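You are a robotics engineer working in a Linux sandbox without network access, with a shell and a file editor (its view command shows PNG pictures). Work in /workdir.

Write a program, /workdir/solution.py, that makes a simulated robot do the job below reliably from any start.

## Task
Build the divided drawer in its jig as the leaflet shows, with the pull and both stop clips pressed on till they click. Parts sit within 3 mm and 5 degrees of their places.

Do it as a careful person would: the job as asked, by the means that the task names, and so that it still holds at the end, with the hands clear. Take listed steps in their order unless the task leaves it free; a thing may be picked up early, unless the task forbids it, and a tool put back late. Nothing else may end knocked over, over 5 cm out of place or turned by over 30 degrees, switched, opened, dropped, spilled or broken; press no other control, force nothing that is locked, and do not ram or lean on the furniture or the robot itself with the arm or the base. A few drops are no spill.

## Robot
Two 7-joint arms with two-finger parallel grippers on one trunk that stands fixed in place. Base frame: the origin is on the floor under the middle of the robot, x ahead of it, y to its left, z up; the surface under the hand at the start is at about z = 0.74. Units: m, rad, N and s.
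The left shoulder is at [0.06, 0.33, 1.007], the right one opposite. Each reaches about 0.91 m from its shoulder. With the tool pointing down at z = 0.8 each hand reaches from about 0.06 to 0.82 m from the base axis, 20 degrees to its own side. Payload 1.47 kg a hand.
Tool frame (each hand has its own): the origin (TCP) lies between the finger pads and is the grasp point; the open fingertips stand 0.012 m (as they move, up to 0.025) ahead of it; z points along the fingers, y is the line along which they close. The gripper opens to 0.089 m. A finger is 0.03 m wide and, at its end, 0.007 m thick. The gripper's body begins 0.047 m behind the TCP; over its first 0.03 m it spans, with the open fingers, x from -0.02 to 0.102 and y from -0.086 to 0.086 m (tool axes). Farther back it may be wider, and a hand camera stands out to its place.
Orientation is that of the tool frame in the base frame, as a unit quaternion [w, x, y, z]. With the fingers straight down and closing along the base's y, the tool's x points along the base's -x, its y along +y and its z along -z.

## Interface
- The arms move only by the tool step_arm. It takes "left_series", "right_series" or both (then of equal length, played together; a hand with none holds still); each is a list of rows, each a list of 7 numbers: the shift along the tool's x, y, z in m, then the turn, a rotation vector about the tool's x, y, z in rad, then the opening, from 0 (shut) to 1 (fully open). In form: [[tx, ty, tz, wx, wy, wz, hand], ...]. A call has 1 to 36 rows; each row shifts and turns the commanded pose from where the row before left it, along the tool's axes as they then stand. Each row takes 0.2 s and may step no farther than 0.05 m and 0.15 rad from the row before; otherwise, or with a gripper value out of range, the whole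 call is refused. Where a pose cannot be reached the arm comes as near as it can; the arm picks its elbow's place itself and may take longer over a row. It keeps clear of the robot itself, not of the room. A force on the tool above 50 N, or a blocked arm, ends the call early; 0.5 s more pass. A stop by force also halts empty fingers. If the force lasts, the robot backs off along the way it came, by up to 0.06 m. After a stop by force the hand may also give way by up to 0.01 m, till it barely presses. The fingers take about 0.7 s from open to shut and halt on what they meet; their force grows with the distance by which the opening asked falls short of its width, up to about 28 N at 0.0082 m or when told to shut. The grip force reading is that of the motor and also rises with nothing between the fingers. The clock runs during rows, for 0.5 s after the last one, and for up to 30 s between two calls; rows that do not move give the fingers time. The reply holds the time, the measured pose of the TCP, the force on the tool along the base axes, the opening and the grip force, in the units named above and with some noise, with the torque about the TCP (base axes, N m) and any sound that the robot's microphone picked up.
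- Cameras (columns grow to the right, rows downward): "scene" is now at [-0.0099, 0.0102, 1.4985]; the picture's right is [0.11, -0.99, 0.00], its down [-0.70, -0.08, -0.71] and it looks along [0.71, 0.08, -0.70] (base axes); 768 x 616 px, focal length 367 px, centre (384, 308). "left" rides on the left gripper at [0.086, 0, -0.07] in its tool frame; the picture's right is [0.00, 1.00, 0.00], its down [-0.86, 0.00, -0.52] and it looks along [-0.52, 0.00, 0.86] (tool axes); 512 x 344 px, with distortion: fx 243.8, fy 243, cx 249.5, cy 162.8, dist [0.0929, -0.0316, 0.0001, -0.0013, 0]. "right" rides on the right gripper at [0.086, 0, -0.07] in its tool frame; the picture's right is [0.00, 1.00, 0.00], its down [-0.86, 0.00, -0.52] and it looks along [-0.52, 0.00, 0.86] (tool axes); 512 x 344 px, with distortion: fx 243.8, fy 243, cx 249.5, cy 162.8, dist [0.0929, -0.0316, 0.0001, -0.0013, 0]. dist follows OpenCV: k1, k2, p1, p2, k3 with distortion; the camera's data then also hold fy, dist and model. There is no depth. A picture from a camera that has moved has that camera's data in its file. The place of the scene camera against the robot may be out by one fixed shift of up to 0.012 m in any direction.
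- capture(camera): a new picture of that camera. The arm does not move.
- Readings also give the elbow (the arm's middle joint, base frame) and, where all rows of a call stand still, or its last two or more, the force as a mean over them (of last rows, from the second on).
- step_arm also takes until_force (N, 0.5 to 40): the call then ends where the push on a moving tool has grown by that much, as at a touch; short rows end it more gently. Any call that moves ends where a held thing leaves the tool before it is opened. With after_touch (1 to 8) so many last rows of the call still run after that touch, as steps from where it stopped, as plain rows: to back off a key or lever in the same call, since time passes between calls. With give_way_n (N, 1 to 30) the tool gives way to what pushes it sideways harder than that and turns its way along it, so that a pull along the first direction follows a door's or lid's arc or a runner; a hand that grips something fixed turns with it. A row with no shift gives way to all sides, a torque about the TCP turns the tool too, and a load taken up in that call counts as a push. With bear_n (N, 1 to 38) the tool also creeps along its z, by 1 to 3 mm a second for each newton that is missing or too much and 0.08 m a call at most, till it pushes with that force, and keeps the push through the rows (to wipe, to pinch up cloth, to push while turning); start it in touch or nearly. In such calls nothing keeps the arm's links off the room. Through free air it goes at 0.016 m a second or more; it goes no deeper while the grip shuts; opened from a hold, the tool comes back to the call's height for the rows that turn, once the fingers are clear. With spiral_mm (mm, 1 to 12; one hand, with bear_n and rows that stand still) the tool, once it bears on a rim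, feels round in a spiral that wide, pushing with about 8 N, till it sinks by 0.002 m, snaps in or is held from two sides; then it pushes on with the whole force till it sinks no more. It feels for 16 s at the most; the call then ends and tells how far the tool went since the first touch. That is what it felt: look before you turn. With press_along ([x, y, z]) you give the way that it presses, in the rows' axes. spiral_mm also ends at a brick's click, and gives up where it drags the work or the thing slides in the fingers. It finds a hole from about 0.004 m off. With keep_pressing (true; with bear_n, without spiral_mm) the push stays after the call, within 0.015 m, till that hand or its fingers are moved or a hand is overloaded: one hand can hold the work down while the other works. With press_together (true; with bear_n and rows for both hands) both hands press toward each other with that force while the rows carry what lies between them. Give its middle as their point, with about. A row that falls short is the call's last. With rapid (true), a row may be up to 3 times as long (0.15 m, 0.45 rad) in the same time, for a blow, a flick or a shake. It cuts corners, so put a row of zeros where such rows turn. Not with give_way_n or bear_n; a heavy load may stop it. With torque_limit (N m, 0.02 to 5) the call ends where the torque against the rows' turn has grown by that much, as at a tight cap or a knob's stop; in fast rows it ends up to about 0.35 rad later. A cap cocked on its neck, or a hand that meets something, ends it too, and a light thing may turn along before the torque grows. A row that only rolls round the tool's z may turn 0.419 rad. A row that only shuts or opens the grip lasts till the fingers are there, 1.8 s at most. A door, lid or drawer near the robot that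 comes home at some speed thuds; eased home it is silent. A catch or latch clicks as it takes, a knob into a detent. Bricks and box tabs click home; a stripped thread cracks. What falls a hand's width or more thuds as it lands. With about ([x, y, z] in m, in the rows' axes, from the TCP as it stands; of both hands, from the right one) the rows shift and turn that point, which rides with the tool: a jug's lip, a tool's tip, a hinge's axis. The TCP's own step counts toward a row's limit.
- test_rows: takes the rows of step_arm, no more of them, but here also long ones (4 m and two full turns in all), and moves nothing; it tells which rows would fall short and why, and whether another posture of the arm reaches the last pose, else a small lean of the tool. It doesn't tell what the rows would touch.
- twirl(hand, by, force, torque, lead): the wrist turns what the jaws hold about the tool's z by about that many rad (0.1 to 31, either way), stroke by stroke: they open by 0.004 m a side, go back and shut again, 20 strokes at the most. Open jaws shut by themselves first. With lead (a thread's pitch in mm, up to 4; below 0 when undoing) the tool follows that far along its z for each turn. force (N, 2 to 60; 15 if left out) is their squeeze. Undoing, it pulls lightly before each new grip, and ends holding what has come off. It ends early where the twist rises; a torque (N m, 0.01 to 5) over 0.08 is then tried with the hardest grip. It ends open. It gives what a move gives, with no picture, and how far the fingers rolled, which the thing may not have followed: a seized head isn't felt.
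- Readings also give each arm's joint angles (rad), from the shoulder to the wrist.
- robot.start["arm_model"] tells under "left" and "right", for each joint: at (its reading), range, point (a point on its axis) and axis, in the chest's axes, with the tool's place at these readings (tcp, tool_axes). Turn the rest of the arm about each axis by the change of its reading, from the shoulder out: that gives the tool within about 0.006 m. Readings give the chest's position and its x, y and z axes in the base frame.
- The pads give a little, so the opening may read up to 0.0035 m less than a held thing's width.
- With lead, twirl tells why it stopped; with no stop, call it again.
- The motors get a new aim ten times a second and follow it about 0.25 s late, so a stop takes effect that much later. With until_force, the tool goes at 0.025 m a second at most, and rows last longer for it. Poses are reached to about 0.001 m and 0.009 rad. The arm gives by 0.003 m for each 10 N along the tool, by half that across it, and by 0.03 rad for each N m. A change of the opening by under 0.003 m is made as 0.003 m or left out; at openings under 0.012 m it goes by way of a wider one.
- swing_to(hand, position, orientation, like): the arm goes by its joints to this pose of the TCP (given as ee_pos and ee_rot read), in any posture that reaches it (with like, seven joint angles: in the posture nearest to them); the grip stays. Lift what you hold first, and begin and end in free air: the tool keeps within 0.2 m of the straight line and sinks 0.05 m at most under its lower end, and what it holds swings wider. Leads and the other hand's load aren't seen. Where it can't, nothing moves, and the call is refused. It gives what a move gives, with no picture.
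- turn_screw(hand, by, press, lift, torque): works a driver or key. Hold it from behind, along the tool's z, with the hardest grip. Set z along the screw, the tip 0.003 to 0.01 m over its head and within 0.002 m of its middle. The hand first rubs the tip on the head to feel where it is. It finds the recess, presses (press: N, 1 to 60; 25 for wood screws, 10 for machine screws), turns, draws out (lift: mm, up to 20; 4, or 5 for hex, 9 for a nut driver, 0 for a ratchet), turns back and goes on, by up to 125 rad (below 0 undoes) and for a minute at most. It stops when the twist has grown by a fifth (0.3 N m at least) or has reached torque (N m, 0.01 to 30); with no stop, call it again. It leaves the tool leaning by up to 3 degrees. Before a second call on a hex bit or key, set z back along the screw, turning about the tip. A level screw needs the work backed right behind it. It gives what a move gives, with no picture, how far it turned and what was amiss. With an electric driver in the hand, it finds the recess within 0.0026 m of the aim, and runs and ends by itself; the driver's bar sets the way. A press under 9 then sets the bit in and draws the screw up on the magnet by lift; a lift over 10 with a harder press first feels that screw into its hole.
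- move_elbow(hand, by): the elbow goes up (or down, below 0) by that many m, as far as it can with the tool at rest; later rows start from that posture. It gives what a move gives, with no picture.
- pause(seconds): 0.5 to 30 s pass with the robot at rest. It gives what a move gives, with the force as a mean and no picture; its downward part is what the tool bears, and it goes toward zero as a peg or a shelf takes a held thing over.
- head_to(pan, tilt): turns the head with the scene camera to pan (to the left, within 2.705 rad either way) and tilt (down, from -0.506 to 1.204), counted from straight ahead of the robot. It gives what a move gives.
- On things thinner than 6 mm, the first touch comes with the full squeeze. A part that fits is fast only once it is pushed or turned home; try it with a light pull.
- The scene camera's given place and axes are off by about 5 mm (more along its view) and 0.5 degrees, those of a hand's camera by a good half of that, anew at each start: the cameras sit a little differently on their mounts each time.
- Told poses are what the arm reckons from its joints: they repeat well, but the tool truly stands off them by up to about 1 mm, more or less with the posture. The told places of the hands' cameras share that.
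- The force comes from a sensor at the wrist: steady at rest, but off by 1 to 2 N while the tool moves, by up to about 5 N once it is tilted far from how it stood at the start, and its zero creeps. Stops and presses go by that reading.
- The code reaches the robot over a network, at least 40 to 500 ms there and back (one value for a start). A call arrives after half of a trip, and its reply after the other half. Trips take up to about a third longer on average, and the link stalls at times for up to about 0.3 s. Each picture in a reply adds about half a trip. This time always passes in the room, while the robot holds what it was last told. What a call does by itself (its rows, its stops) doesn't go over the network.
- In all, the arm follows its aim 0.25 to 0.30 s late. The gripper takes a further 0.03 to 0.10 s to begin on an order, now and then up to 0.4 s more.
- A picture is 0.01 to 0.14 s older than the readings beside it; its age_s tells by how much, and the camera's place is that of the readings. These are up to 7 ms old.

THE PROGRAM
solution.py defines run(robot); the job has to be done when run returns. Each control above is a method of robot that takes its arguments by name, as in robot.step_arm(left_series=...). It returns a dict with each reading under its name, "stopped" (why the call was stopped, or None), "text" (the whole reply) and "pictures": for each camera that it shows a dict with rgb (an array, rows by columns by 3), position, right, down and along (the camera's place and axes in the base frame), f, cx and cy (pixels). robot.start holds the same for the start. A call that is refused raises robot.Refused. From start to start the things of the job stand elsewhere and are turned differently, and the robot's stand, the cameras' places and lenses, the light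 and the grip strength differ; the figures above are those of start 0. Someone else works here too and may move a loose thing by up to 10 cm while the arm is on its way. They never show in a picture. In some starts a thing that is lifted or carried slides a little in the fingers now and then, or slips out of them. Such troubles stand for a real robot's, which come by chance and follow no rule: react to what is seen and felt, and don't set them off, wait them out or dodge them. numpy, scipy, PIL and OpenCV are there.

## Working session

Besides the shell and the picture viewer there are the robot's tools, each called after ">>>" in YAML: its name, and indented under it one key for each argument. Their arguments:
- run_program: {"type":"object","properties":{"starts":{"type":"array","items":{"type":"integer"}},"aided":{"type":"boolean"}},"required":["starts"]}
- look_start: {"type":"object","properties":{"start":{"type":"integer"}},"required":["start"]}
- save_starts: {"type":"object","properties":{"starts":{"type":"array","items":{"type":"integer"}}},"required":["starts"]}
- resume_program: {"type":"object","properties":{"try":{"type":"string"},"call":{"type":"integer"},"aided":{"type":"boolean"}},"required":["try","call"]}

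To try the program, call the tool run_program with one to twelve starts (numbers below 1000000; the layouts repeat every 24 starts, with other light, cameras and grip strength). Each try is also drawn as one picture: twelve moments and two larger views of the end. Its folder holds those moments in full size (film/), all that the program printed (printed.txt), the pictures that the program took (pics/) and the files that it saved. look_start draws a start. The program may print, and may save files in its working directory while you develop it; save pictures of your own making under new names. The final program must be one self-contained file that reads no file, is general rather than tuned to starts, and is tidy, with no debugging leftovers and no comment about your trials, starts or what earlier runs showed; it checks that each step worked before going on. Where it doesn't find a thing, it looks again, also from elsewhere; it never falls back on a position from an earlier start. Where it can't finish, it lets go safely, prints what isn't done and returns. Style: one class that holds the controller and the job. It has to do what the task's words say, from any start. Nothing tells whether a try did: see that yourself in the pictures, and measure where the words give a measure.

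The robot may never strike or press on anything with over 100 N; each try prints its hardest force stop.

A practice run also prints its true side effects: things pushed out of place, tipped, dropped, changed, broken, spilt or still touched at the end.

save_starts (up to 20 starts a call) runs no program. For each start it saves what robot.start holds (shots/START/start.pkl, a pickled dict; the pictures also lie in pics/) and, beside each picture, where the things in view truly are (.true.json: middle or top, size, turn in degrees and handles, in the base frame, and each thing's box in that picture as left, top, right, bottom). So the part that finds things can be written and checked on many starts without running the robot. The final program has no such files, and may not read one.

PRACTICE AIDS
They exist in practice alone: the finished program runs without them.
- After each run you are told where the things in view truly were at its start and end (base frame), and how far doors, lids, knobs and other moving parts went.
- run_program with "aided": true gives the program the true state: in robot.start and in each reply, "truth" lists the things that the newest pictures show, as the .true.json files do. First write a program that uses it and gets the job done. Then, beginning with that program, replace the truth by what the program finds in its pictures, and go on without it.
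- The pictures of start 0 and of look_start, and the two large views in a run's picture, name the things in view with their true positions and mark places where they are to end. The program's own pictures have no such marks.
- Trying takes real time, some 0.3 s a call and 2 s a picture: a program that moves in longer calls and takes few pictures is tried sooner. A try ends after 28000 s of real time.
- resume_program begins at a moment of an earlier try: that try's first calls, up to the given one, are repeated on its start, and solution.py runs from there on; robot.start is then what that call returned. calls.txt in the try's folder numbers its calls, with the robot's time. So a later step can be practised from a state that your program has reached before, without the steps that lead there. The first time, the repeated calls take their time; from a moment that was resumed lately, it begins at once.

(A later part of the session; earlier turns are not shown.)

```bash
cd /workdir; cat src/f_view.py src/g_fit.py
```

```text
    # ------------------------------------------------------------------ cameras

    @staticmethod
    def camera_pose(picture):
        pose = shift(*picture["position"])
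        pose[:3, :3] = Rotation.from_matrix(np.transpose([picture[key] for key in ("right", "down", "along")])).as_matrix()
        return pose

    def see(self, camera):
        return self.make_view(camera, self.robot.capture(camera=camera)["pictures"][camera])

    def make_view(self, camera, picture):
        """A picture freed of distortion, with its camera's true pose and the pixels that no finger covers."""
        lens = np.array([[picture["f"], 0, picture["cx"]], [0, picture.get("fy", picture["f"]), picture["cy"]], [0, 0, 1]])
        rgb, distortion = np.asarray(picture["rgb"], np.float32), np.array(picture.get("dist", np.zeros(5)), float)
        maps = cv2.initUndistortRectifyMap(lens, distortion, None, lens, rgb.shape[1::-1], cv2.CV_32FC1)
        free = cv2.remap(np.ones(rgb.shape[:2], np.uint8), *maps, cv2.INTER_NEAREST)
        view = Record(camera=camera, pose=self.camera_pose(picture) @ self.mounts[camera], lens=lens, maps={},
                      image=np.clip(cv2.remap(rgb, *maps, cv2.INTER_CUBIC, borderMode=cv2.BORDER_REPLICATE), 0, 255))
        if camera in HANDS:
            view.tool, view.opening = self.camera_pose(picture) @ inv(self.cameras[camera]), self.width(camera)
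            free[self.cover(view, view.tool, self.finger_boxes(view.opening)) > 0] = 0
        view.free = cv2.erode(free, np.ones((5, 5), np.uint8), borderValue=0, borderType=cv2.BORDER_CONSTANT) > 0
        view.tints = self.tints(view)
        return view

    def tints(self, view):
        """For each colour, how likely each pixel is to have it. The bare bench sets the white balance."""
        red, green, blue = np.log(cv2.GaussianBlur(view.image, (0, 0), 0.8) + 4).transpose(2, 0, 1)
        tones = np.dstack([red - green, blue - green, np.maximum(np.maximum(red, green), blue)])
        places = np.c_[self.bare[:, :2], np.full(len(self.bare), BENCH + MM)][self.bare[:, 2] > 0.02]
        places = places[self.pick(view.free, self.project(view, places)[0])]
        places = places[~self.hidden(view.pose[:3, 3], places, self.things())]
        if len(places) > 40 or view.camera not in self.balance:
            samples = self.pick(tones, self.project(view, places)[0]) if len(places) else tones[view.free]
            self.balance[view.camera] = np.median(samples, axis=0)
        view.tones = tones = tones - self.balance[view.camera]
        odds = {}
        for colour, (*middle, angle, along, across, bright) in COLOURS.items():
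            axes = np.float32(turn("z", angle)[:3, :3] / [along, across, bright])
            odds[colour] = (1 + (((tones - np.float32(middle)) @ axes) ** 2).sum(2) / 8) ** -5.5 / (along * across * bright)
        odds["bench"] *= 3
        total = sum(odds.values()) + 0.05
        return {colour: np.float16(value / total) for colour, value in odds.items()}

    @staticmethod
    def project(view, points):
        """Pixels and depths of points."""
        local = (points - view.pose[:3, 3]) @ (view.pose[:3, :3] @ view.lens.T)
        return local[..., :2] / np.maximum(local[..., 2:], 0.005), local[..., 2]

    @staticmethod
    def cast(view, pixels, height):
        """The points at a height that pixels show."""
        rays = np.c_[pixels, np.ones(len(pixels))] @ inv(view.lens).T @ view.pose[:3, :3].T
        return view.pose[:3, 3] + rays * (height - view.pose[2, 3]) / np.minimum(rays[:, 2:], -1e-3)

    @staticmethod
    def pick(image, pixels):
        """An image's values at the nearest pixels; those outside get the values of its border."""
        columns, rows = (np.clip(pixels[..., k] + 0.5, 0, image.shape[1 - k] - 1).astype(int) for k in (0, 1))
        return image[rows, columns]

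    def cover(self, view, pose, boxes):
        """The pixels that boxes cover."""
        mask = np.zeros(view.image.shape[:2], np.uint8)
        for box in boxes:
            pixels, depths = self.project(view, carry(pose, np.array(list(itertools.product(*box.reshape(3, 2))))))
            if depths.max() > 0.02:
                cv2.fillConvexPoly(mask, cv2.convexHull(np.round(pixels * 4).astype(np.int32)), 1, shift=2)
        return mask

    def hidden(self, eye, points, things):
        """Which of the points are hidden from an eye by one of the things."""
        hidden = np.zeros(len(points), bool)
        for thing in (thing for thing in things if thing.kind not in ("trunk", "bench")):
            shape, inward = self.shapes[thing.kind], inv(thing.pose)
            start = carry(inward, eye[None])[0]
            rays = carry(inward, points) - start + 1e-12
            rows = np.arange(len(points))
            for cells in (np.c_[shape.middle - shape.size / 2, shape.middle + shape.size / 2].reshape(1, 6), shape.cells):
                ends = (cells.reshape(-1, 3, 2) - start[:, None]) / rays[rows, None, :, None]
                enter, leave = ends.min(3).max(2), ends.max(3).min(2)
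                rows = rows[((enter < leave) & (leave > 0) & (enter < 1 - 0.0006 / norm(rays[rows], axis=1)[:, None])).any(1)]
            hidden[rows] = True
        return hidden

    def viewpoints(self, hand, target, distance, count, things):
        """Tool poses from which a hand's camera sees a point, as unlike each other as may be."""
        found, skin = [], self.hand_skin(FULL_OPENING)
        for lean, facing in itertools.product((5, 20, 35, 50), range(0, 360, 30)):
            tool = turn("z", facing) @ turn("y", -lean) @ turn("x", 180)
            camera = tool @ self.cameras[hand]
            for extra in (0, 0.05, 0.1, 0.17):
                eye = target - (distance + extra) * camera[:3, 2]
                tool[:3, 3] = eye - camera[:3, 3]
                joints, top = self.solve(hand, tool), self.overhead(hand, tool, skin)
                if (joints is not None and joints[3] < 2.7 and self.solve(hand, top, joints) is not None
                        and all(self.is_clear(hand, joints, pose, skin, things, 0.025) for pose in (tool, top))):
                    cost = lean / 400 + abs(joints[6]) / 50 + 3 * extra + 0.5 * self.hidden(eye, target[None], things)[0]
                    found.append(Record(tool=tool, joints=joints, along=camera[:3, 2], cost=cost))
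                    break
        chosen = []
        while found and len(chosen) < count:
            chosen.append(max(found, key=lambda spot: -spot.cost + min(
                [0.7] + [norm(spot.along - other.along) for other in chosen])))
            found = [spot for spot in found if norm(spot.along - chosen[-1].along) > 0.15]
        return sorted(chosen, key=lambda spot: spot.joints[6])

    # ------------------------------------------------------------------ fitting shapes to pictures

    def trace(self, view, edges, spacing):
        """Points along edges, about `spacing` pixels apart in a view, and the edges' directions there."""
        lengths = norm(edges[:, 1] - edges[:, 0], axis=1)
        counts = np.ceil(np.clip(lengths / 0.0007, 1, 200)).astype(int)
        owner = np.repeat(np.arange(len(edges)), counts)
        shares = (np.arange(len(owner)) - (np.cumsum(counts) - counts)[owner] + 0.5) / counts[owner]
        steps = ((edges[:, 1] - edges[:, 0]) / counts[:, None])[owner]
        points = edges[owner, 0] + steps * (shares * counts[owner])[:, None]
        pixels, depths = self.project(view, points)
        sizes = norm(self.project(view, points + steps)[0] - pixels, axis=1)
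        inner = (0.5 - np.abs(shares - 0.5)) * counts[owner] * sizes > 1
        shown = inner & (depths > 0.03) & (np.abs(pixels / view.image.shape[1::-1] - 0.5) < 0.49).all(1)
        weights = shown * np.minimum(sizes / spacing * np.clip(60 / (sizes * counts[owner] + 1), 1, 4) ** 0.5, 1)
        chosen = np.diff(np.floor(np.cumsum(weights)), prepend=0) > 0
        return points[chosen], unit(steps[chosen])

    def outline(self, view, thing, others=(), spacing=4.0):
        """The points of a thing's edges that a view shows. Where they are its rim, it lies to their left."""
        eye = view.pose[:3, 3]
        points, along = self.trace(view, carry(thing.pose, self.shapes[thing.kind].edges), spacing)
        facing = ~self.hidden(eye, points, [thing])
        points, along = points[facing], along[facing]
        shown = self.pick(view.free, self.project(view, points)[0]) & ~self.hidden(eye, points, others)
        points, along = points[shown], along[shown]
        across = unit(np.cross(along, points - eye)) * 0.004 * norm(points - eye, axis=1, keepdims=True)
        left, right = self.hidden(eye, eye + 9 * (np.vstack([points + across, points - across]) - eye), [thing]).reshape(2, -1)
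        return Record(view=view, points=points, along=np.where(left[:, None], along, -along), rim=left != right,
                      missing=np.sum(~shown))

    def measure(self, view, points, along, reach):
        """For points on edges: how far (pixels) the picture's nearest clear edge lies to their left, how clear
        it is, and by how many pixels a shift of the point would take it to the left."""
        pixels, depths = self.project(view, points)
        ahead = unit(self.project(view, points + along * 1e-4)[0] - pixels)
        left = np.c_[ahead[:, 1], -ahead[:, 0]]
        steps = np.arange(-reach - 1, reach + 1.1, 0.5)
        grid = (pixels[:, None] + steps[:, None] * left[:, None]).astype(np.float32)
        colours = np.mean([cv2.remap(view.image, grid + np.float32(k * ahead[:, None]), None, cv2.INTER_CUBIC)
                           for k in (-1, 0, 1)], axis=0)
        slopes = norm(colours[:, 2:] - colours[:, :-2], axis=2)
        clarity = slopes[:, 1:-1] / (colours.mean((1, 2))[:, None] + 60) * 25
        peaks = (slopes[:, 1:-1] >= slopes[:, 2:]) & (slopes[:, 1:-1] > slopes[:, :-2])
        best = np.argmax(peaks * clarity / (1 + 0.5 * clarity) * np.exp(-(steps[2:-2] / reach) ** 2), axis=1)
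        rows = np.arange(len(points))
        before, peak, after = (slopes[rows, best + k] for k in range(3))
        misses = steps[best + 2] + np.clip(0.25 * (after - before) / (2 * peak - before - after + 1e-6), -0.25, 0.25)
        gains = np.c_[left, -(left * pixels).sum(1)] @ view.lens @ view.pose[:3, :3].T / depths[:, None]
        return misses, (peaks * clarity ** 2 / (1 + clarity ** 2))[rows, best], gains

    def align(self, outlines, frame, doubt, reaches=(3, 2, 1.5), play=0.0):
        """The motion that lays outlines on their pictures' edges, and the share of their points that then lie on one.

        `doubt` is how far they may be off along and about the frame's axes; each camera may be off by `play`.
        """
        outlines = [outline for outline in outlines if len(outline.points)]
        if not outlines:
            return np.eye(4), 0.0
        scale = np.r_[doubt, np.full(3 * len(outlines), play + 1e-7)]
        state = np.zeros(len(scale))
        for reach in reaches:
            motion, shifts = nudges(frame, state[None, :6])[0], state[6:].reshape(-1, 3)
            blocks = []
            for k, outline in enumerate(outlines):
                points = carry(motion, outline.points) + shifts[k]
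                misses, clarity, gains = self.measure(outline.view, points, outline.along @ motion[:3, :3].T, reach)
                slopes = np.zeros((len(points), len(outlines) + 2, 3))
                slopes[:, 0], slopes[:, 1] = gains @ frame[:3, :3], np.cross(points - frame[:3, 3], gains) @ frame[:3, :3]
                slopes[:, k + 2] = gains
                blocks.append(np.c_[misses, clarity, slopes.reshape(len(points), -1) * scale])
            table = np.vstack(blocks)
            misses, clarity, slopes = table[:, 0], table[:, 1], table[:, 2:]
            step = np.zeros(len(scale))
            for width in (reach, reach / 2, reach / 3, reach / 3):
                weights = clarity / (1 + ((misses - slopes @ step) / width) ** 2) ** 2
                step = np.linalg.solve(slopes.T * weights @ slopes + np.eye(len(scale)),
                                       slopes.T @ (weights * misses) - state / scale)
            state += step * scale
        return nudges(frame, state[None, :6])[0], np.mean(clarity * (np.abs(misses - slopes @ step) < 0.8))

    def cues(self, view, colour, blur):
        """Maps, blurred by so many pixels, of the edges' doubled direction, and of a colour's slope and presence."""
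        if "edges" not in view.maps:
            smooth = cv2.GaussianBlur(view.image, (0, 0), 0.7)
            dx, dy = cv2.Scharr(smooth, -1, 1, 0) / 32, cv2.Scharr(smooth, -1, 0, 1) / 32
            doubled = (dx * dx - dy * dy + 2j * dx * dy).sum(2)
            slope, normal = np.sqrt(np.abs(doubled)), np.exp(0.5j * np.angle(doubled))
            rows, columns = np.indices(slope.shape)
            sides = [cv2.remap(slope, np.float32(columns + k * normal.real), np.float32(rows + k * normal.imag),
                               cv2.INTER_LINEAR) for k in (-1, 1)]
            clarity = slope / (smooth.mean(2) + 60) * 40
            edges = normal ** 2 * (slope >= np.maximum(*sides)) * view.free * clarity ** 2 / (1 + clarity ** 2)
            view.maps["edges"] = np.float32(np.dstack([edges.real, edges.imag]))
        if (colour, blur) not in view.maps:
            for key in list(view.maps)[1:-3]:
                del view.maps[key]
            edges = cv2.GaussianBlur(view.maps["edges"], (0, 0), blur) * 2.5 * blur
            tint = cv2.GaussianBlur(np.float32(view.tints[colour]), (0, 0), blur)
            slopes = np.dstack(np.gradient(tint)[::-1]) * 2.5 * blur
            maps = np.dstack([edges / np.maximum(norm(edges, axis=2, keepdims=True), 1), slopes, tint])
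            view.maps[colour, blur] = np.pad(np.float16(maps[1:-1, 1:-1]), ((1, 1), (1, 1), (0, 0)))
        return view.maps[colour, blur]

    def likeness(self, outlines, colour, motions, blur):
        """How well the outlines of a thing of some colour match their pictures after each of these motions."""
        total, count = np.zeros(len(motions)), 0
        for outline in outlines:
            view = outline.view
            count += np.sum(outline.rim) + 0.3 * outline.missing + 3
            pixels, ahead = (self.project(view, carry(motions, points))[0]
                             for points in (outline.points, outline.points + outline.along * 1e-4))
            dx, dy = np.moveaxis(unit(ahead - pixels), 2, 0)
            cosine, sine, right, down, tint = np.moveaxis(np.float32(self.pick(self.cues(view, colour, blur), pixels)), 2, 0)
            total += (cosine * (dy * dy - dx * dx) - 2 * sine * dx * dy
                      + np.where(outline.rim, right * dy - down * dx + np.minimum(tint, 0.4), -0.25)).sum(1)
        return total / count

    def climb(self, guess, outlines, colour, doubt, blur, rounds):
        """Improves the `motion` by which a guess moves its outlines, in its `frame`, by random steps."""
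        pixel = min(norm(outline.view.pose[:3, 3] - guess.frame[:3, 3]) / outline.view.lens[0, 0] for outline in outlines)
        finest = np.minimum(0.4 * blur * pixel / np.repeat([1, guess.size], 3), doubt)
        for _ in range(rounds):
            sizes = finest * (1.5 * doubt / finest) ** (self.chance.random((100, 6)) ** 2)
            steps = self.chance.normal(size=(100, 6)) * sizes * (self.chance.random((100, 6)) < 0.5)
            steps[0] = 0
            trials = guess.motion + steps
            scores = (self.likeness(outlines, colour, nudges(guess.frame, trials), blur)
                      - 0.01 * ((trials / doubt) ** 2).sum(1))
            guess.motion, guess.score = trials[np.argmax(scores)], scores.max()

    def locate(self, part, seeds, views, doubt, others, frame=None, blurs=(3, 1.5)):
        """Guesses at a part's pose that start from seeds and match the views, the best first.

        `doubt` is how far a seed may be off, in the given frame or else in a level one at the part's middle.
        """
        shape, guesses = self.shapes[part.kind], []
        for seed in seeds:
            level = shift(*carry(seed, shape.middle[None])[0]) @ turn("z", heading(seed))
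            guesses.append(Record(kind=part.kind, pose=seed, seed=seed, frame=level if frame is None else frame,
                                  motion=np.zeros(6), size=shape.size.max() / 2))
        for blur in blurs:
            for guess in guesses:
                outlines = [self.outline(view, guess, others if len(guesses) < 12 else (), 2 * blur) for view in views]
                undo = guess.seed @ inv(guess.pose)
                for outline in outlines:
                    outline.points, outline.along = carry(undo, outline.points), outline.along @ undo[:3, :3].T
                self.climb(guess, outlines, part.colour, doubt, blur, 3 if len(guesses) > 11 else 12)
                guess.pose = nudges(guess.frame, guess.motion[None])[0] @ guess.seed
            guesses = sorted(guesses, key=lambda guess: -guess.score)[:max(4, len(guesses) // 4)]
        for guess in guesses:
            outlines = [self.outline(view, guess, others, 2) for view in views]
            guess.pose = self.align(outlines, guess.frame, doubt, (2, 1.5), MM)[0] @ guess.pose
            guess.outlines = [self.outline(view, guess, others, 2) for view in views]
            guess.score = self.likeness(guess.outlines, part.colour, np.eye(4)[None], 1.5)[0]
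        return sorted(guesses, key=lambda guess: -guess.score)
```

```bash
cd /workdir; cat src/i_find.py
```

```text
    # ------------------------------------------------------------------ finding parts

    def glance(self):
        """A picture of the whole bench, with both arms out of the way."""
        for hand in HANDS:
            self.park(hand)
        return self.noted(self.see("scene"))

    def noted(self, view):
        """A view together with where all things are now known to be."""
        view.things = [Record(kind=thing.kind, pose=thing.pose) for thing in self.things()]
        return view

    def inspect(self, target, distance, count, hands=HANDS):
        """Pictures of a point from several sides, taken by the hand that has most choice."""
        things = self.things() + [Record(kind="bench", pose=shift(z=BENCH + 0.05))]
        spots = {hand: self.viewpoints(hand, target, distance, count, things) for hand in hands}
        hand = max(hands, key=lambda hand: len(spots[hand]) - norm(self.arms[hand].shoulder - target))
        views = []
        for spot in spots[hand]:
            with suppress(Setback):
                self.travel(hand, spot.tool, spot.joints, FULL_OPENING)
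                views.append(self.see(hand))
        return views

    def rim_distance(self, places):
        return self.bare[self.bare_tree.query(places[..., :2])[1], 2]

    def is_on_bench(self, place):
        return self.rim_distance(place) > 0.0105

    @staticmethod
    def looks_like(part, view):
        """The pixels that have a part's colour. The pull mirrors the room, so it is only a bit duller than the bench."""
        if part.kind != "pull":
            return view.tints[part.colour] > 0.5
        tones = np.dstack([3 * (view.tones[..., 1] - view.tones[..., 0]), view.tones[..., 2]])
        cooler, brighter = (tone - cv2.medianBlur(np.uint8(np.clip(100 * tone + 128.5, 0, 255)), 61) / 100 + 1.28
                            for tone in tones.transpose(2, 0, 1))
        return (brighter < -0.11) & (cooler > 0.04) | (cooler > 0.33)

    def leads(self, part, views, heights=(0,)):
        """Places over the bench at which the views show something like a loose part, the likeliest first."""
        shape, found = self.shapes[part.kind], []
        alike = [thing for thing in self.things()
                 if part.kind == "pull" or thing.kind == "leaflet" or getattr(thing, "colour", None) == part.colour]
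        usual = 0.4 * (np.prod(shape.size) / shape.size).sum()
        for view in views:
            for patch, height in itertools.product(self.patches(view, self.looks_like(part, view), shape.middle[2], alike), heights):
                place = self.cast(view, self.project(view, patch.place[None])[0], patch.place[2] + height)[0]
                if self.is_on_bench(place):
                    found.append(Record(view=view, place=place, fit=min(patch.area / usual, usual / patch.area)))
        for lead in found:
            near = [(other.view, other.fit / (1 + (norm(other.place - lead.place) / 0.02) ** 2)) for other in found]
            lead.merit = lead.fit - lead.place[2] + BENCH + sum(
                max([0] + [fit for seen_in, fit in near if seen_in is view]) for view in views)
        chosen = []
        for lead in sorted(found, key=lambda lead: -lead.merit):
            if lead.merit > 0.3 and all(norm(lead.place - other) > 0.03 for other in chosen):
                chosen.append(lead.place)
        return chosen

    def unexplained(self, view, colour):
        """A view without the edges of the known things, and without the colour of those that have the same."""
        things, edges = self.things(), np.zeros(view.free.shape, np.uint8)
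        tint = view.tints[colour].copy()
        for thing in (thing for thing in things if thing.kind not in ("bench", "trunk")):
            for pixel in self.project(view, self.outline(view, thing, things, 2).points)[0]:
                cv2.circle(edges, np.round(pixel).astype(int).tolist(), 2, 1, -1)
            if thing.kind == "leaflet" or getattr(thing, "colour", None) == colour:
                tint[cv2.dilate(self.cover(view, thing.pose, self.shapes[thing.kind].cells), np.ones((3, 3))) > 0] = 0
        self.cues(view, colour, 3)
        return Record(**{**vars(view), "tints": {colour: tint}, "maps": {"edges": view.maps["edges"] * (1 - edges[..., None])}})

    def lowered(self, kind, pose, things):
        """The pose at which a part that comes down from above first touches something."""
        pose = shift(z=BENCH + 0.09 - carry(pose, self.shapes[kind].skin)[:, 2].min()) @ pose
        for _ in range(12):
            pose = shift(z=-self.clearance(kind, pose, things)) @ pose
        return pose

    def oddness(self, guess, things):
        """How unlikely it is that a part lies so: in mid air, or sunk into other things."""
        points = carry(guess.pose, self.box_skin(self.shapes[guess.kind].cells, 0.005))
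        return (30 * max(self.gaps(points, things).min() - 0.003, 0)
                + 2 * np.mean(self.gaps(points + [0, 0, 0.003], things, MM) == 0))

    def tumbled(self, part, place):
        """Poses in which a part may have come to rest near a place. A falling panel keeps its heading, more or less."""
        shape, things, poses = self.shapes[part.kind], self.things(), []
        for _ in range(700 if part.kind in PANELS else 300):
            x, y, yaw, pitch, roll = self.chance.normal(size=5)
            if part.kind in PANELS:
                roll = 90 * self.chance.integers(-2, 2) + 30 * roll * self.chance.integers(2)
                yaw = heading(part.seen) + self.chance.choice([15 * yaw, *self.chance.uniform(-90, 90, 2)])
                spin = turn("z", yaw) @ turn("y", 8 * pitch * self.chance.integers(2)) @ turn("x", roll)
                pose = shift(*place + 0.03 * np.array([x, y, 0])) @ spin @ shift(*-shape.middle)
                poses.append(self.lowered(part.kind, pose, things))
            else:
                spin = twist(Rotation.random(random_state=self.chance).as_rotvec())
                poses.append(shift(*place) @ spin @ shift(*-shape.middle))
        return poses

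    def identify(self, part, place, views):
        """The best guess at the pose of a part near a place: as it stood, as it belongs, flat on the bench, or anyhow."""
        things, shape = self.things(), self.shapes[part.kind]
        if part.kind not in PANELS:
            leads = self.leads(part, views, (0, 0.02, 0.04, 0.06))
            place = next((lead for lead in leads if norm(lead - place) < (0.02 if part.kind == "pull" else 0.1)), place)
        known = [pose for pose in (part.stood, self.jig.pose @ part.place) if pose is not None]
        flat = [self.resting(part.kind, place, yaw, *rest) for rest in RESTS[part.kind] for yaw in range(0, 360, 20)
                if part.kind not in PANELS and (min(rest) >= 0 or part.kind == "pull")]
        guesses = [self.locate(part, seeds, views, spread(8, 8, 0, 0, 0, 10), things, blurs=(6, 3, 1.5))[0]
                   for seeds in (known, flat) if seeds]
        for guess in guesses:
            guess.score += 0.15 - self.oddness(guess, things)
        fresh = [self.unexplained(view, part.colour) for view in views]
        free = self.locate(part, self.tumbled(part, place), fresh, spread(15, 15, 15, 20, 20, 20), things, blurs=(8, 5, 3, 1.5))
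        flips = [np.eye(4)] + [shift(*shape.middle) @ turn(axis, 180) @ shift(*-shape.middle) for axis in "xyz"]
        for rough in guesses + free[:3]:
            seeds = [rough.pose @ flip for flip in flips] + [self.lowered(part.kind, rough.pose, things)]
            for guess in self.locate(part, seeds, views, spread(3, 3, 3, 4, 4, 4), things):
                guess.score -= self.oddness(guess, things)
                guesses.append(guess)

        def likelihood(guess):
            if part.kind in PANELS:
                return guess.score + 0.03 * guess.pose[:3, 0] @ part.seen[:3, 0]
            return guess.score + 0.15 * (part.kind == "pull" and tilt(guess.pose) < 10)

        best = max(guesses, key=likelihood)
        best.pose = self.laid(part, best.pose)
        if part.kind == "pull" and tilt(best.pose) < 45:
            best.pose = self.turn_pull(best.pose, views)
        return best

    def laid(self, part, pose):
        """A pose itself or, if it is nearly one of those at which the part lies on the bench, just that one."""
        for rest in RESTS[part.kind][part.kind in PANELS:]:
            up = pose[:3, :3] @ self.resting(part.kind, (0, 0), 0, *rest)[2, :3]
            centre = shift(*self.middle(part, pose))
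            level = centre @ twist(np.cross(up, [0, 0, 1])) @ inv(centre) @ pose
            height = carry(level, self.shapes[part.kind].skin)[:, 2].min() - BENCH
            sunk = carry(pose, self.shapes[part.kind].skin)[:, 2].min() < BENCH - 0.002
            if up[2] > (0.98 if sunk else 0.997) and -0.007 < height < 0.003:
                return shift(z=-height) @ level
        return pose

    def turn_pull(self, pose, views):
        """The pull's pose or its reverse: only two seams in its top tell the lip from the channel."""
        lines = np.zeros(2)
        for view, side, seam in itertools.product(views, (0, 1), PULL_SEAMS):
            grid = np.stack(np.meshgrid(np.arange(-20, 21.0), seam + np.array([-1.4, 0, 1.4]), 14), -1)[:, :, 0]
            pixels = self.project(view, carry(pose @ turn("z", 180 * side), grid * MM))[0]
            near, on, far = np.log(cv2.remap(view.image.mean(2), np.float32(pixels), None, cv2.INTER_CUBIC).clip(9))
            lines[side] += (np.abs(on - (near + far) / 2) * self.pick(view.free, pixels).all(0)).sum()
        return pose @ turn("z", 180 * np.argmax(lines))

    def changes(self, part, view):
        """Places near where a part was last seen at which the head sees something new, the likeliest first."""
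        before, shape = self.overview, self.shapes[part.kind]
        changed = norm(cv2.GaussianBlur(view.tones - before.tones, (0, 0), 1) * [2, 2, 1], axis=2) > 0.1
        for these, those in ((before.things, self.things()), (self.things(), before.things)):
            for thing in (thing for thing in these if all(thing.pose is not other.pose for other in those)):
                changed &= cv2.dilate(self.cover(view, thing.pose, self.shapes[thing.kind].cells), np.ones((11, 11))) == 0
        usual = 0.5 * (np.prod(shape.size) / shape.size).sum()
        merits = [(min(patch.area / usual, 1) - norm((patch.place - self.middle(part, part.seen))[:2]) / 0.5, patch.place)
                  for patch in self.patches(view, changed, 0.025) if 0.3 < patch.area / usual < 12 and self.is_on_bench(patch.place)]
        return [place for merit, place in sorted(merits, key=lambda pair: -pair[0]) if merit > 0]

    def likely_places(self, part, view, views):
        """Where to look for a part first: at what is new or has its colour, and where it was last seen."""
        last = self.middle(part, part.seen) * [1, 1, 0] + [0, 0, BENCH + 0.02]
        news = self.changes(part, view)[:2]
        leads = [] if part.kind in PANELS else self.leads(part, [view, *views])[:2]
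        return (news + leads if part.kind == "pull" else leads + news) + [last]

    def other_places(self, part):
        """Where to look for a part next: around where it was last seen or, for a small one, all over the bench."""
        last = self.middle(part, part.seen) * [1, 1, 0] + [0, 0, BENCH + 0.02]
        if part.kind in PANELS:
            yield from last + np.array([(0, 0.08, 0), (0, -0.08, 0), (0.1, 0, 0), (-0.1, 0, 0)])
            return
        sweep = [self.jig.pose[:3, 3] + [x, y, 0] for x in (-0.1, 0.15) for y in np.arange(-0.6, 0.61, 0.2)]
        for target in sorted(sweep, key=lambda target: norm(target - last)):
            yield from self.leads(part, self.inspect(target, 0.3, 2), (0, 0.03, 0.06))[:1]

    def examine(self, part, place):
        views = self.inspect(place, 0.28 if part.kind in PANELS else 0.2, 3)
        return self.identify(part, place, views) if views else Record(score=0)

    def find(self, part, view, views=()):
        """Searches for a part till close pictures show how it lies. A doubtful find gets a second look."""
        tried, guesses = [], []
        for places, enough in ((self.likely_places(part, view, views), SURE), (self.other_places(part), LIKELY)):
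            for place in places:
                if all(norm((place - other)[:2]) > 0.03 for other in tried):
                    tried.append(place)
                    guesses.append(self.examine(part, place))
                    if FAINT + 0.2 < guesses[-1].score < SURE:
                        guesses.append(self.examine(part, self.middle(guesses[-1])))
                    if max(guess.score for guess in guesses) > enough:
                        break
            best = max(guesses, key=lambda guess: guess.score)
            if best.score > LIKELY:
                part.pose, part.shaken = best.pose, False
                return
        raise Setback(f"the {part.name} is nowhere to be seen")

    def question(self, part, view):
        """Seeks a part that does not look right. A panel that shows up nowhere else is still where it was."""
        done = part.done
        self.forget(part)
        try:
            self.find(part, view)
        except Setback:
            if part.kind not in PANELS:
                raise
            part.pose, part.done = part.seen, done

    def forget(self, part):
        part.seen, part.stood, part.pose, part.done = part.pose, part.pose, None, False

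    def shake(self):
        """Notes that something fell or went wrong, so that no panel can be trusted to stand as it did."""
        for part in self.parts:
            part.shaken = part.kind in PANELS and part.pose is not None

    def remeasure(self, part):
        """Looks closely at a panel that may have been knocked along its length."""
        views, part.shaken = self.inspect(self.middle(part), 0.28, 3), False
        guess = views and self.locate(part, [part.pose], views, spread(12, 2, 0, 0, 0, 2), self.things(but=part))[0]
        if not guess or guess.score < FAINT + 0.2:
            self.forget(part)
            raise Setback(f"the {part.name} is not where it was")
        part.pose = guess.pose

    def has_moved(self, part, view):
        """Whether a part that the head saw well last time is no longer seen so at the same place."""
        before = self.overview
        if all(thing.pose is not part.pose for thing in before.things):
            return False
        outline = self.outline(view, part, before.things + self.things(), 2)
        now, then = (self.likeness([Record(**{**vars(outline), "view": picture, "missing": 0})], part.colour,
                                   np.eye(4)[None], 1.5)[0] for picture in (view, before))
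        return len(outline.points) > 12 and then > 0.4 and now < 0.6 * then

    def review(self):
        """Looks over the bench. Parts that were lost from the hand, or are no longer where they were, are sought."""
        view = self.glance()
        for part in sorted(self.parts, key=lambda part: (part.pose is not None, -self.shapes[part.kind].size[0])):
            if part.pose is None:
                self.find(part, view)
            elif self.has_moved(part, view):
                self.question(part, view)
        self.overview = self.noted(view)

    def look_at(self, part, views):
        """Corrects the pose of a part that is about to be taken. It counts as lost if the newest view does not show it."""
        things = self.things(but=part)
        if len(views) == 1:
            upright = tilt(part.pose) < 0.01
            doubt = spread(4, 4, 0, 0, 0, 3) if upright else spread(4, 4, 0.5, 0.5, 0.5, 3)
            part.pose = self.locate(part, [part.pose], views, doubt, things, blurs=(5, 3, 1.5))[0].pose
        outlines = [self.outline(view, part, things, 2) for view in views]
        frame = shift(*self.middle(part))
        part.pose = self.align(outlines, frame, spread(1, 1, 0, 0, 0, 1), (2, 1.5), MM)[0] @ part.pose
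        if self.likeness([self.outline(views[-1], part, things, 2)], part.colour, np.eye(4)[None], 2)[0] < FAINT:
            self.forget(part)
            raise Setback(f"the {part.name} is not where it was")

    def note_held(self, part):
        """Notes where exactly a part's edges show when it has just been taken."""
        view = self.see(part.hand)
        pose = view.tool @ part.grip
        outline, part.edges = self.locate(part, [pose], [view], spread(1, 1, 1, 0, 0, 0), ())[0].outlines[0], None
        if len(outline.points):
            misses, clarity, gains = self.measure(view, outline.points, outline.along, 2)
            points, clear = outline.points + gains * (misses / (gains ** 2).sum(1))[:, None], clarity > 0.2
            if clear.sum() > 5:
                part.edges = Record(grip=part.grip, points=carry(inv(pose), points[clear]),
                                    along=outline.along[clear] @ pose[:3, :3])

    def look_at_held(self, part):
        """Takes account of a slide in the fingers since the part was taken: down, and with a little swivel."""
        view = self.see(part.hand)
        pose = view.tool @ part.edges.grip
        frame = shift(*view.tool[:3, 3]) @ turn("z", heading(view.tool @ turn("z", 90)) - 90)
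        steps = np.array([(0, 0, -down * MM, 0, np.radians(swivel), 0)
                          for down in np.arange(0, 28, 0.5) for swivel in np.arange(-8, 8.1, 0.5)])
        motions = nudges(frame, steps)
        points, along = carry(pose, part.edges.points), part.edges.along @ pose[:3, :3].T
        scores = np.array([np.mean(clarity * np.exp(-misses ** 2)) for misses, clarity, _ in (
            self.measure(view, carry(motion, points), along, 2) for motion in motions)])
        scores -= 0.06 * steps.any(1) + 0.3 * np.abs(steps[:, 4])
        part.grip = inv(view.tool) @ motions[np.argmax(scores)] @ pose

    def misplacement(self, part, pose):
        """How far a pose is from the part's place, as a share of what is allowed."""
        places = [self.jig.pose @ part.place @ turn("z", flip) for flip in ((0, 180) if part.kind in SYMMETRIC else (0,))]
        return min(max(norm(self.middle(part, pose) - self.middle(part, place)) / 0.003,
                       np.degrees(norm(rotation_vector(pose @ inv(place)))) / 5) for place in places)

    def register(self, view):
        """Corrects a close view's place by what is known to stand in the jig."""
        things = self.things()
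        outlines = [self.outline(view, thing, things, 3) for thing in things
                    if thing.kind in ("jig", "felt") or thing.kind in PANELS and thing.done]
        view.pose = inv(self.align(outlines, self.jig.pose, spread(2, 2, 1, 0, 0, 0.3))[0]) @ view.pose
        return view

    def is_seated(self, part, views):
        """Whether the views show a part in its place. One close view tells no height, but is exact."""
        doubt = spread(2, 2, 2, 2, 2, 2) if len(views) > 1 else spread(2, 2, 0, 0, 0, 1)
        guess = self.locate(part, [self.jig.pose @ part.place], views, doubt, self.things(but=part))[0]
        return guess.score > FAINT and self.misplacement(part, guess.pose) < (1.6 if len(views) > 1 else 1)
```

```bash
cd /workdir; cat src/h_survey.py; cat dev/held.py; cat dev/fall.py; cat /tmp/both.sh; cat /tmp/plans.out | tr ';' '\n' | tail -5
```

```text
    # ------------------------------------------------------------------ getting to know the bench

    def finger_outlines(self, hand, views, motion):
        """The fingers' outlines in views, all in the tool's frame, after a motion of the fingers."""
        outlines = []
        for view in views:
            own = Record(pose=inv(view.tool) @ view.pose, lens=view.lens, image=view.image, tints=view.tints, free=True, maps={})
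            edges = np.array(FINGER_EDGES[int(view.opening > 0.055):]) * MM + [0, view.opening / 2, self.fingertip(view.opening)]
            points, along = self.trace(own, carry(motion, np.vstack([edges, edges[:, ::-1] * [1, -1, 1]])), 2)
            outlines.append(Record(view=own, points=points, along=along, rim=np.ones(len(points), bool), missing=0))
        return outlines

    def calibrate(self, hand, views):
        """Finds how a hand's camera truly sits, from where it sees the fingers at several openings."""
        guess, doubt = Record(frame=np.eye(4), motion=np.zeros(6), size=0.05), spread(3, 3, 3, 0.2, 0.2, 0.2)
        outlines = self.finger_outlines(hand, views, np.eye(4))
        for blur in (4, 2):
            self.climb(guess, outlines, "finger", doubt, blur, 15)
        motion = nudges(guess.frame, guess.motion[None])[0]
        correction, share = self.align(self.finger_outlines(hand, views, motion), guess.frame, doubt)
        camera = inv(views[0].tool) @ views[0].pose
        change = inv(camera) @ inv(correction @ motion) @ camera
        self.mounts[hand] = self.mounts[hand] @ change
        for view in views:
            view.pose = view.pose @ change
        return share

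    def patches(self, view, mask, height, things=()):
        """The patches of a mask that none of the things covers: their places at a height over the bench, and areas."""
        mask = np.uint8(mask & view.free)
        for thing in things:
            if thing.kind not in ("bench", "trunk"):
                mask[cv2.dilate(self.cover(view, thing.pose, self.shapes[thing.kind].cells), np.ones((3, 3))) > 0] = 0
        count, labels, stats, middles = cv2.connectedComponentsWithStats(cv2.morphologyEx(mask, cv2.MORPH_OPEN, np.ones((3, 3))))
        found = []
        for label in range(1, count):
            place, right, down = self.cast(view, middles[label] + [[0, 0], [1, 0], [0, 1]], BENCH + height)
            found.append(Record(place=place, area=stats[label, cv2.CC_STAT_AREA] * norm(np.cross(right - place, down - place)),
                                points=self.cast(view, np.argwhere(labels == label)[:, ::-1], BENCH + height)))
        return found

    def spot_felt(self, view):
        """The pose of the jig, from the felt of the drawer's bottom that lies in it, or None."""
        felt = Record(kind="felt", colour="felt")
        for patch in self.patches(view, view.tints["felt"] > 0.5, 0.0137):
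            if 0.6 < patch.area / np.prod(self.shapes["felt"].size[:2]) < 1.3:
                narrow = np.linalg.eigh(np.cov(patch.points[:, :2].T))[1][:, 0]
                seed = shift(*patch.place[:2], BENCH) @ turn("z", np.degrees(np.arctan(narrow[1] / narrow[0])))
                guess = self.locate(felt, [seed], [view], spread(10, 10, 0, 0, 0, 4), ())[0]
                if guess.score > 0.8:
                    return guess.pose
        return None

    def spot_leaflet(self, views, near=None):
        """The pose of the leaflet, which leans back somewhere behind the jig, or None."""
        seeds = [near] if near is not None else [
            self.jig.pose @ shift(x, y) @ turn("z", yaw - 90) @ turn("x", -29)
            for x in (0.14, 0.19, 0.24, 0.29) for y in np.arange(-0.3, 0.31, 0.05) for yaw in (-12, 12)]
        guess = self.locate(Record(kind="sheet", colour="white"), seeds, views, spread(25, 25, 0, 0, 0, 10),
                            [thing for thing in self.things() if thing.kind != "leaflet"], blurs=(6, 3, 1.5))[0]
        return guess.pose if guess.score > 0.45 else None

    def measure_felt(self, views):
        """The pose of the jig from close views. The felt's rim shows best in hue alone."""
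        felt = self.locate(Record(kind="felt", colour="felt"), [self.jig.pose], views, spread(15, 15, 0, 0, 0, 1), (),
                           blurs=(10, 5, 2))[0]
        if felt.score < 0.8:
            raise Setback("the drawer's bottom is not where the head saw it")
        hues = [Record(**{**vars(view), "image": 128 + 600 * view.tones[..., [0, 0, 0]]}) for view in views]
        outlines = [self.outline(view, felt, (), 2) for view in hues]
        return self.align(outlines, felt.pose, spread(3, 3, 0, 0, 0, 0.5), (4, 4, 3), MM)[0] @ felt.pose

    def spot_panels(self, views):
        """Finds the panels, which stand in racks on both sides of the jig. Long ones are sought first."""
        for part in sorted((part for part in self.parts if part.kind in PANELS), key=lambda part: -self.shapes[part.kind].size[0]):
            guesses = []
            for side, group in views.items():
                taken = [(inv(self.jig.pose) @ thing.pose)[1, 3] for thing in self.things() if thing.kind == "rack"]
                seeds = [self.jig.pose @ shift(0, y, 0.004) for y in side * np.arange(0.2, 0.5, 0.008)
                         if all(abs(y - other) > 0.028 for other in taken)]
                guesses += self.locate(part, seeds, group, spread(15, 4, 0, 0, 0, 1), self.things())[:1]
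                guesses[-1].views = group
            best = max(guesses, key=lambda guess: guess.score)
            best = self.locate(part, [best.pose, best.pose @ turn("z", 180)], best.views, spread(5, 1, 0, 0, 0, 0.5),
                               self.things(), blurs=(1.5,))[0]
            if best.score > 0.4:
                part.pose = best.pose
                self.add_fixture("rack", best.pose)

    def map_bench(self, view):
        """Lists places on the bench's top, each with its distance from the rim, which is dark and square to the jig."""
        xs, ys = np.arange(-0.6, 0.47, 0.005), np.arange(-1, 1, 0.005)
        grid = carry(self.jig.pose, np.stack(np.meshgrid(xs, ys, 0, indexing="ij"), -1)[:, :, 0])
        brightness = self.pick(view.tones[..., 2], self.project(view, grid)[0])
        along = np.median(brightness[:, np.abs(grid[0, :, 1]) < 0.15], axis=1)
        across = np.percentile(brightness[np.abs(xs - 0.1) < 0.3], 70, axis=0)
        front = max([xs[0], *xs[(along < -0.15) & (xs < -0.16)]])
        rim = ys[across < np.maximum(ndimage.median_filter(across, 41) - 0.1, -0.3)]
        right, left = max([ys[0], *rim[rim < -0.5]]), min([ys[-1], *rim[rim > 0.5]])
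        room = np.minimum.outer(np.minimum(xs - front, xs[-1] - xs), np.minimum(ys - right, left - ys)) - 0.005
        table = np.dstack([grid[..., :2], room])[::2, ::2].reshape(-1, 3)
        self.bare = table[table[:, 2] > 0]
        self.bare_tree = cKDTree(self.bare[:, :2])

    def correct_head(self, view):
        """Finds how the head's camera truly sits, from the things whose places the hands have measured."""
        felt = next(thing for thing in self.fixtures if thing.kind == "felt")
        moved = self.locate(Record(kind="felt", colour="felt"), [felt.pose], [view], spread(12, 12, 12, 0, 0, 0.3), (),
                            blurs=(6, 3, 1.5))[0].pose @ inv(felt.pose)
        known = [thing for thing in self.things() if thing is felt or thing.kind in PANELS + ("bin",)]
        for reaches in ((3, 2), (1.5, 1.5)):
            change = inv(view.pose) @ inv(moved) @ view.pose
            self.mounts["scene"], view.pose = self.mounts["scene"] @ change, view.pose @ change
            outlines = [self.outline(view, thing, self.things(), 3) for thing in known]
            moved = self.align(outlines, self.jig.pose, spread(3, 3, 6, 0.4, 0.4, 0.4), reaches)[0]

"""dev only: replays the looks at held parts on logged pictures"""
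from data import *
from watch import NAME
E=[]
for run in sys.argv[1:]:
    b,P=load(run)
    for i,p in enumerate(P):
        tag=p['tag'].split(' <')[0]
        if not tag.startswith(('note_held','look_at_held')): continue
        world(b,p); b.mounts=dict(p['mounts']); part=next(q for q in b.parts if q.name==tag.split(':')[1]); b.see=lambda h:view(b,p)
        if tag.startswith('note'): b.note_held(part); continue
        b.look_at_held(part); T=b.tool(part.hand)@part.grip; c=b.middle(part,T); d=part.grip@inv(part.edges.grip)
        t=min((t for t in p['truth'] if t['name']==NAME[part.kind]),key=lambda t:norm(t['centre']-c)); e=(t['centre']-c)*1e3; E.append(e)
        if abs(e).max()>3 or abs(tilt(T)-t['tilt'])>1.6 and tilt(T)<10: print(run,i,part.name,'err',e.round(1),'tilt %.1f/%d'%(tilt(T),t['tilt']),'turn',np.degrees(rotation_vector(d))[1].round(1))
print(len(E),np.std(E,0))
"""dev only: my own box models in a physics library; drops parts on their planned way and lets the planner go on with true poses"""
import os; os.environ['OMP_NUM_THREADS']=os.environ['OPENBLAS_NUM_THREADS']='1'
import sys,copy,time; sys.path.insert(0,'/workdir/dev')
from plan_test import *
import mujoco
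np.set_printoptions(precision=0,suppress=True,linewidth=200)
def pq(T):
    x,y,z,w=Rotation.from_matrix(T[:3,:3]).as_quat(); return 'pos="%f %f %f" quat="%f %f %f %f"'%(*T[:3,3],w,x,y,z)
def geoms(cells,dens=600): return ''.join('<geom type="box" pos="%f %f %f" size="%f %f %f" density="%d"/>'%(*((c[0::2]+c[1::2])/2),*((c[1::2]-c[0::2])/2),dens) for c in cells)
def physics(b,part,pose,vel,spin,T=1.6):
    x='<mujoco><option timestep="0.001" cone="elliptic"/><default><geom friction="0.6" solref="0.006 0.7"/></default><worldbody><geom type="plane" size="3 3 1"/>'
    J=b.jig.pose[:3,3]; x+='<geom type="box" pos="%f %f .72" size=".355 .745 .02"/>'%(J[0]+.125,J[1])
    for f in b.fixtures:
        if f.kind in('jig','bottom','sheet','leaflet'): x+='<body %s>%s</body>'%(pq(f.pose),geoms(b.shapes[f.kind].cells))
        if f.kind=='rack':
            h=f.slot; x+='<body %s>%s</body>'%(pq(f.pose),geoms(np.array([(-65,65,-24,24,-4,0)]+[(a,a+20,c,d,0,18.5) for a in(-65,45) for c,d in((h,24),(-24,-h))])*MM))
    free=[]
    for p in b.parts:
        P=pose if p is part else p.pose
        if p is part or not p.done and norm((b.middle(p)-b.middle(part,pose))[:2])<.3: free.append(p); x+='<body %s><freejoint/>%s</body>'%(pq(P),geoms(b.shapes[p.kind].cells))
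        elif p.done: x+='<body %s>%s</body>'%(pq(P),geoms(b.shapes[p.kind].cells))
    m=mujoco.MjModel.from_xml_string(x+'</worldbody></mujoco>'); d=mujoco.MjData(m); k=[p is part for p in free].index(True)
    d.qvel[6*k:6*k+3]=vel; d.qvel[6*k+3:6*k+6]=pose[:3,:3].T@spin
    mujoco.mj_step(m,d,int(T*1000)); out={}
    for k,p in enumerate(free):
        q=d.qpos[7*k:7*k+7]; P=shift(*q[:3]); P[:3,:3]=Rotation.from_quat([*q[4:],q[3]]).as_matrix()
        if p is part or np.abs(P-p.pose)[:3].dot([1,1,1,30]).max()>.2: out[p.name]=P
    return out
class Done(Exception): pass
import signal
def bell(*a): raise Done
signal.signal(signal.SIGALRM,bell)
class Fake:
    """takes rows and swings, and records where the tool goes"""
    class Refused(Exception): pass
    def __init__(s,start): s.start=start
def make(st):
    b=DrawerBuilder(Fake(pickle.load(open(f'/workdir/shots/{st}/start.pkl','rb')))); setup(b,layout(st)); b.now=dict(b.now)
    racks=[f for f in b.fixtures if f.kind=='rack']
    for f,p in zip(racks,[p for p in b.parts if p.kind in PANELS]): f.slot=b.shapes[p.kind].size[1]/2/MM+.7
    J=b.jig.pose[:3,3]; g=np.array([(x,y) for x in np.arange(-.22,.465,.01) for y in np.arange(-.73,.735,.01)])
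    b.bare=np.c_[g+J[:2],np.minimum(np.minimum(g[:,0]+.225,.465-g[:,0]),.74-abs(g[:,1]))]
    b.bare_tree=cKDTree(b.bare[:,:2]); return b
def put(b,hand,T,w,q=None):
    q=b.solve(hand,T,q) if q is not None else b.solve(hand,T); x,y,z,k=Rotation.from_matrix(T[:3,:3]).as_quat()
    b.now.update({hand+'_ee_pos':T[:3,3],hand+'_ee_rot':[k,x,y,z],hand+'_grip_width':w}); b.aim[hand]=T
    if q is not None: b.now[hand+'_joint angles']=q
def way(b,p,m):
    """the part's poses on its way: (pose, velocity, phase)"""
    h=m.hand; o=other_hand(h); side=1 if o=='left' else -1
    put(b,o,shift(*b.arms[o].shoulder+[0.14,0.22*side,0.045])@turn('z',20*side)@turn('x',180),.088)
    old=p.pose; T=p.pose@m.grasp.pose; p.hand,p.grasp,p.grip=h,m.grasp,inv(m.grasp.pose); out=[]
    put(b,h,T,m.grasp.width,b.access(h,m.grasp,m.start))
    def follow(hand,poses,pace,rest=0,**k):
        for A,B in zip([b.aim[hand]]+poses,poses):
            d=(B-A)[:3,3]; r=rotation_vector(inv(A)@B); n=max(1,int(np.ceil(max(norm(d)/pace,norm(r)/.1)-1e-6)))
            out.extend((shift(*d*(i+1)/n)@A@twist(r*(i+1)/n)@p.grip,d/n/.2) for i in range(n)); put(b,hand,B,m.grasp.width,b.joints(hand))
        out.extend([(out[-1][0],np.zeros(3))]*4)
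    def leg(hand,joints,pose): put(b,hand,pose,m.grasp.width,joints)
    b.follow=follow; b.swing_leg=leg; b.park=lambda h:None; b.robot.move_elbow=lambda **k:b.now
    try:
        alone=b.clearance(p.kind,shift(z=.012)@old,m.start.others)>.01; hh=b.headroom(p) if alone and p.kind in PRESS_POINTS else m.start.rise
        b.lift(h,hh,pace=hh/7)
        if m.act==b.pass_over: b.rise(h); b.swing(h,m.meeting@inv(p.grip))
        else: b.bring(p,m.goal)
    finally: del b.follow,b.swing_leg,b.park; p.hand=None; p.pose=old
    return out
def apply(b,p,m):
    p.pose=m.goal.pose if m.goal.rest is None else m.goal.rest; p.done=m.act==b.seat
def choose(b):
    if hasattr(b,'choose'): return b.choose()
    p=next(p for p in b.parts if not p.done)
    return p.kind in PANELS and b.move_ahead() or (p,b.next_move(p,b.things()))
def state(b): return [(p.pose,p.done,p.planned is p.pose) for p in b.parts]
def restore(b,S):
    for p,(T,d,k) in zip(b.parts,S): p.pose,p.done,p.tried=T,d,[]; p.planned=T if k else None
def nominal(st):
    b=make(st); out=[]
    while not all(p.done for p in b.parts):
        p,m=choose(b)
        if not m: print(st,'NONE',p.name); p.done=True; p.pose=b.jig.pose@p.place; continue
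        try: w=way(b,p,m) if m.act else []
        except Setback as e: print(st,'WAY',p.name,e); w=[]
        out.append(dict(name=p.name,state=state(b),way=w,text=describe(b,p,m))); apply(b,p,m)
    return out
def tell(b,p):
    return '%s@%s r%.0f p%.0f y%.0f'%(p.name,(b.middle(p)-b.jig.pose[:3,3])*1e3,*attitude(p.pose),heading(p.pose))
def recover(b,names):
    """plans on until the touched parts are done"""
    log=[]; touched=[p.pose for p in b.parts if p.name==names[0]]+[p.pose for p in b.parts if p.name in names and p.kind in PANELS]
    for p in b.parts:
        if p.name in names and b.middle(p)[2]<.7: return 'FLOOR',log
    kinds={(p.kind,p.colour) for p in b.parts if p.name in names}
    for k in range(30):
        if not any(not p.done and any(p.pose is T for T in touched) for p in b.parts): return 'ok',log
        p=next(p for p in b.parts if not p.done)
        if b.misplacement(p,p.pose)<1 and p.kind not in PRESS_POINTS: p.done=True; continue
        if (p.kind,p.colour) not in kinds and all(b.clearance(p.kind,T,[q for q in b.parts if any(q.pose is U for U in touched)])>.03 for T in(p.pose,b.jig.pose@p.place)):
            p.pose=b.jig.pose@p.place; p.done=True; continue
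        p,m=choose(b)
        if not m: return 'NONE '+tell(b,p),log
        log.append(p.name+' '+describe(b,p,m)); was=any(p.pose is T for T in touched); apply(b,p,m)
        if was: touched.append(p.pose)
        if len(log)>12: break
    return 'LOOP',log
def sample(b,N,rng,kinds=None):
    while 1:
        mv=N[rng.integers(len(N))]; p=next(p for p in b.parts if p.name==mv['name'])
        k=int(rng.uniform(4,42))
        if k<len(mv['way']) and (not kinds or p.kind in kinds): break
    restore(b,mv['state']); T,v=mv['way'][k]
    out=physics(b,p,T,v,rng.normal(size=3)*1.5)
    for q in b.parts:
        if q.name in out: q.pose=b.laid(q,out[q.name])
    return p,mv,k,out
if sys.argv[0].endswith('fall.py'):
    if sys.argv[1]=='plan':
        for st in map(int,sys.argv[2:]):
            t=time.time(); N=nominal(st); pickle.dump(N,open(f'/tmp/nom{st}.pkl','wb')); print(st,len(N),'%.0fs'%(time.time()-t),'; '.join(m['name'][:12]+' '+m['text'] for m in N if '>' in m['text'] or 'SH' in m['text']),flush=True)
    else:
        kinds=sys.argv[3].split(',') if len(sys.argv)>3 else None
        for seed in range(int(sys.argv[1]),int(sys.argv[2])):
            st=seed%24; b=make(st); N=pickle.load(open(f'/tmp/nom{st}.pkl','rb')); p,mv,k,out=sample(b,N,np.random.default_rng(seed),kinds)
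            S=state(b); head='; '.join(tell(b,q) for q in b.parts if q.name in out); t=time.time(); signal.alarm(int(os.environ.get('LIMIT',40)))
            try: r,log=recover(b,[p.name]+list(out))
            except Done: r,log='SLOW',[]
            signal.alarm(0)
            os.makedirs('/tmp/falls',exist_ok=True); pickle.dump((st,S,[p.name]+list(out)),open(f'/tmp/falls/{seed}.pkl','wb'))
            print(seed,'J%.2f'%b.jig.pose[0,3],r,'|',head,'|',len(log),'%.0fs'%(time.time()-t),'; '.join(log),flush=True)
cd /workdir
python3 dev/fall.py plan $(seq 0 2 22) > /tmp/n0.txt 2>&1 &
python3 dev/fall.py plan $(seq 1 2 23) > /tmp/n1.txt 2>&1; wait
LIMIT=90 python3 dev/fall.py $1 $2 > /tmp/f0.txt 2>&1 &
LIMIT=90 python3 dev/fall.py $2 $3 > /tmp/f1.txt 2>&1; wait
19 18 153s
20 17 40s
21 18 224s
22 17 165s
23 17 40s
```

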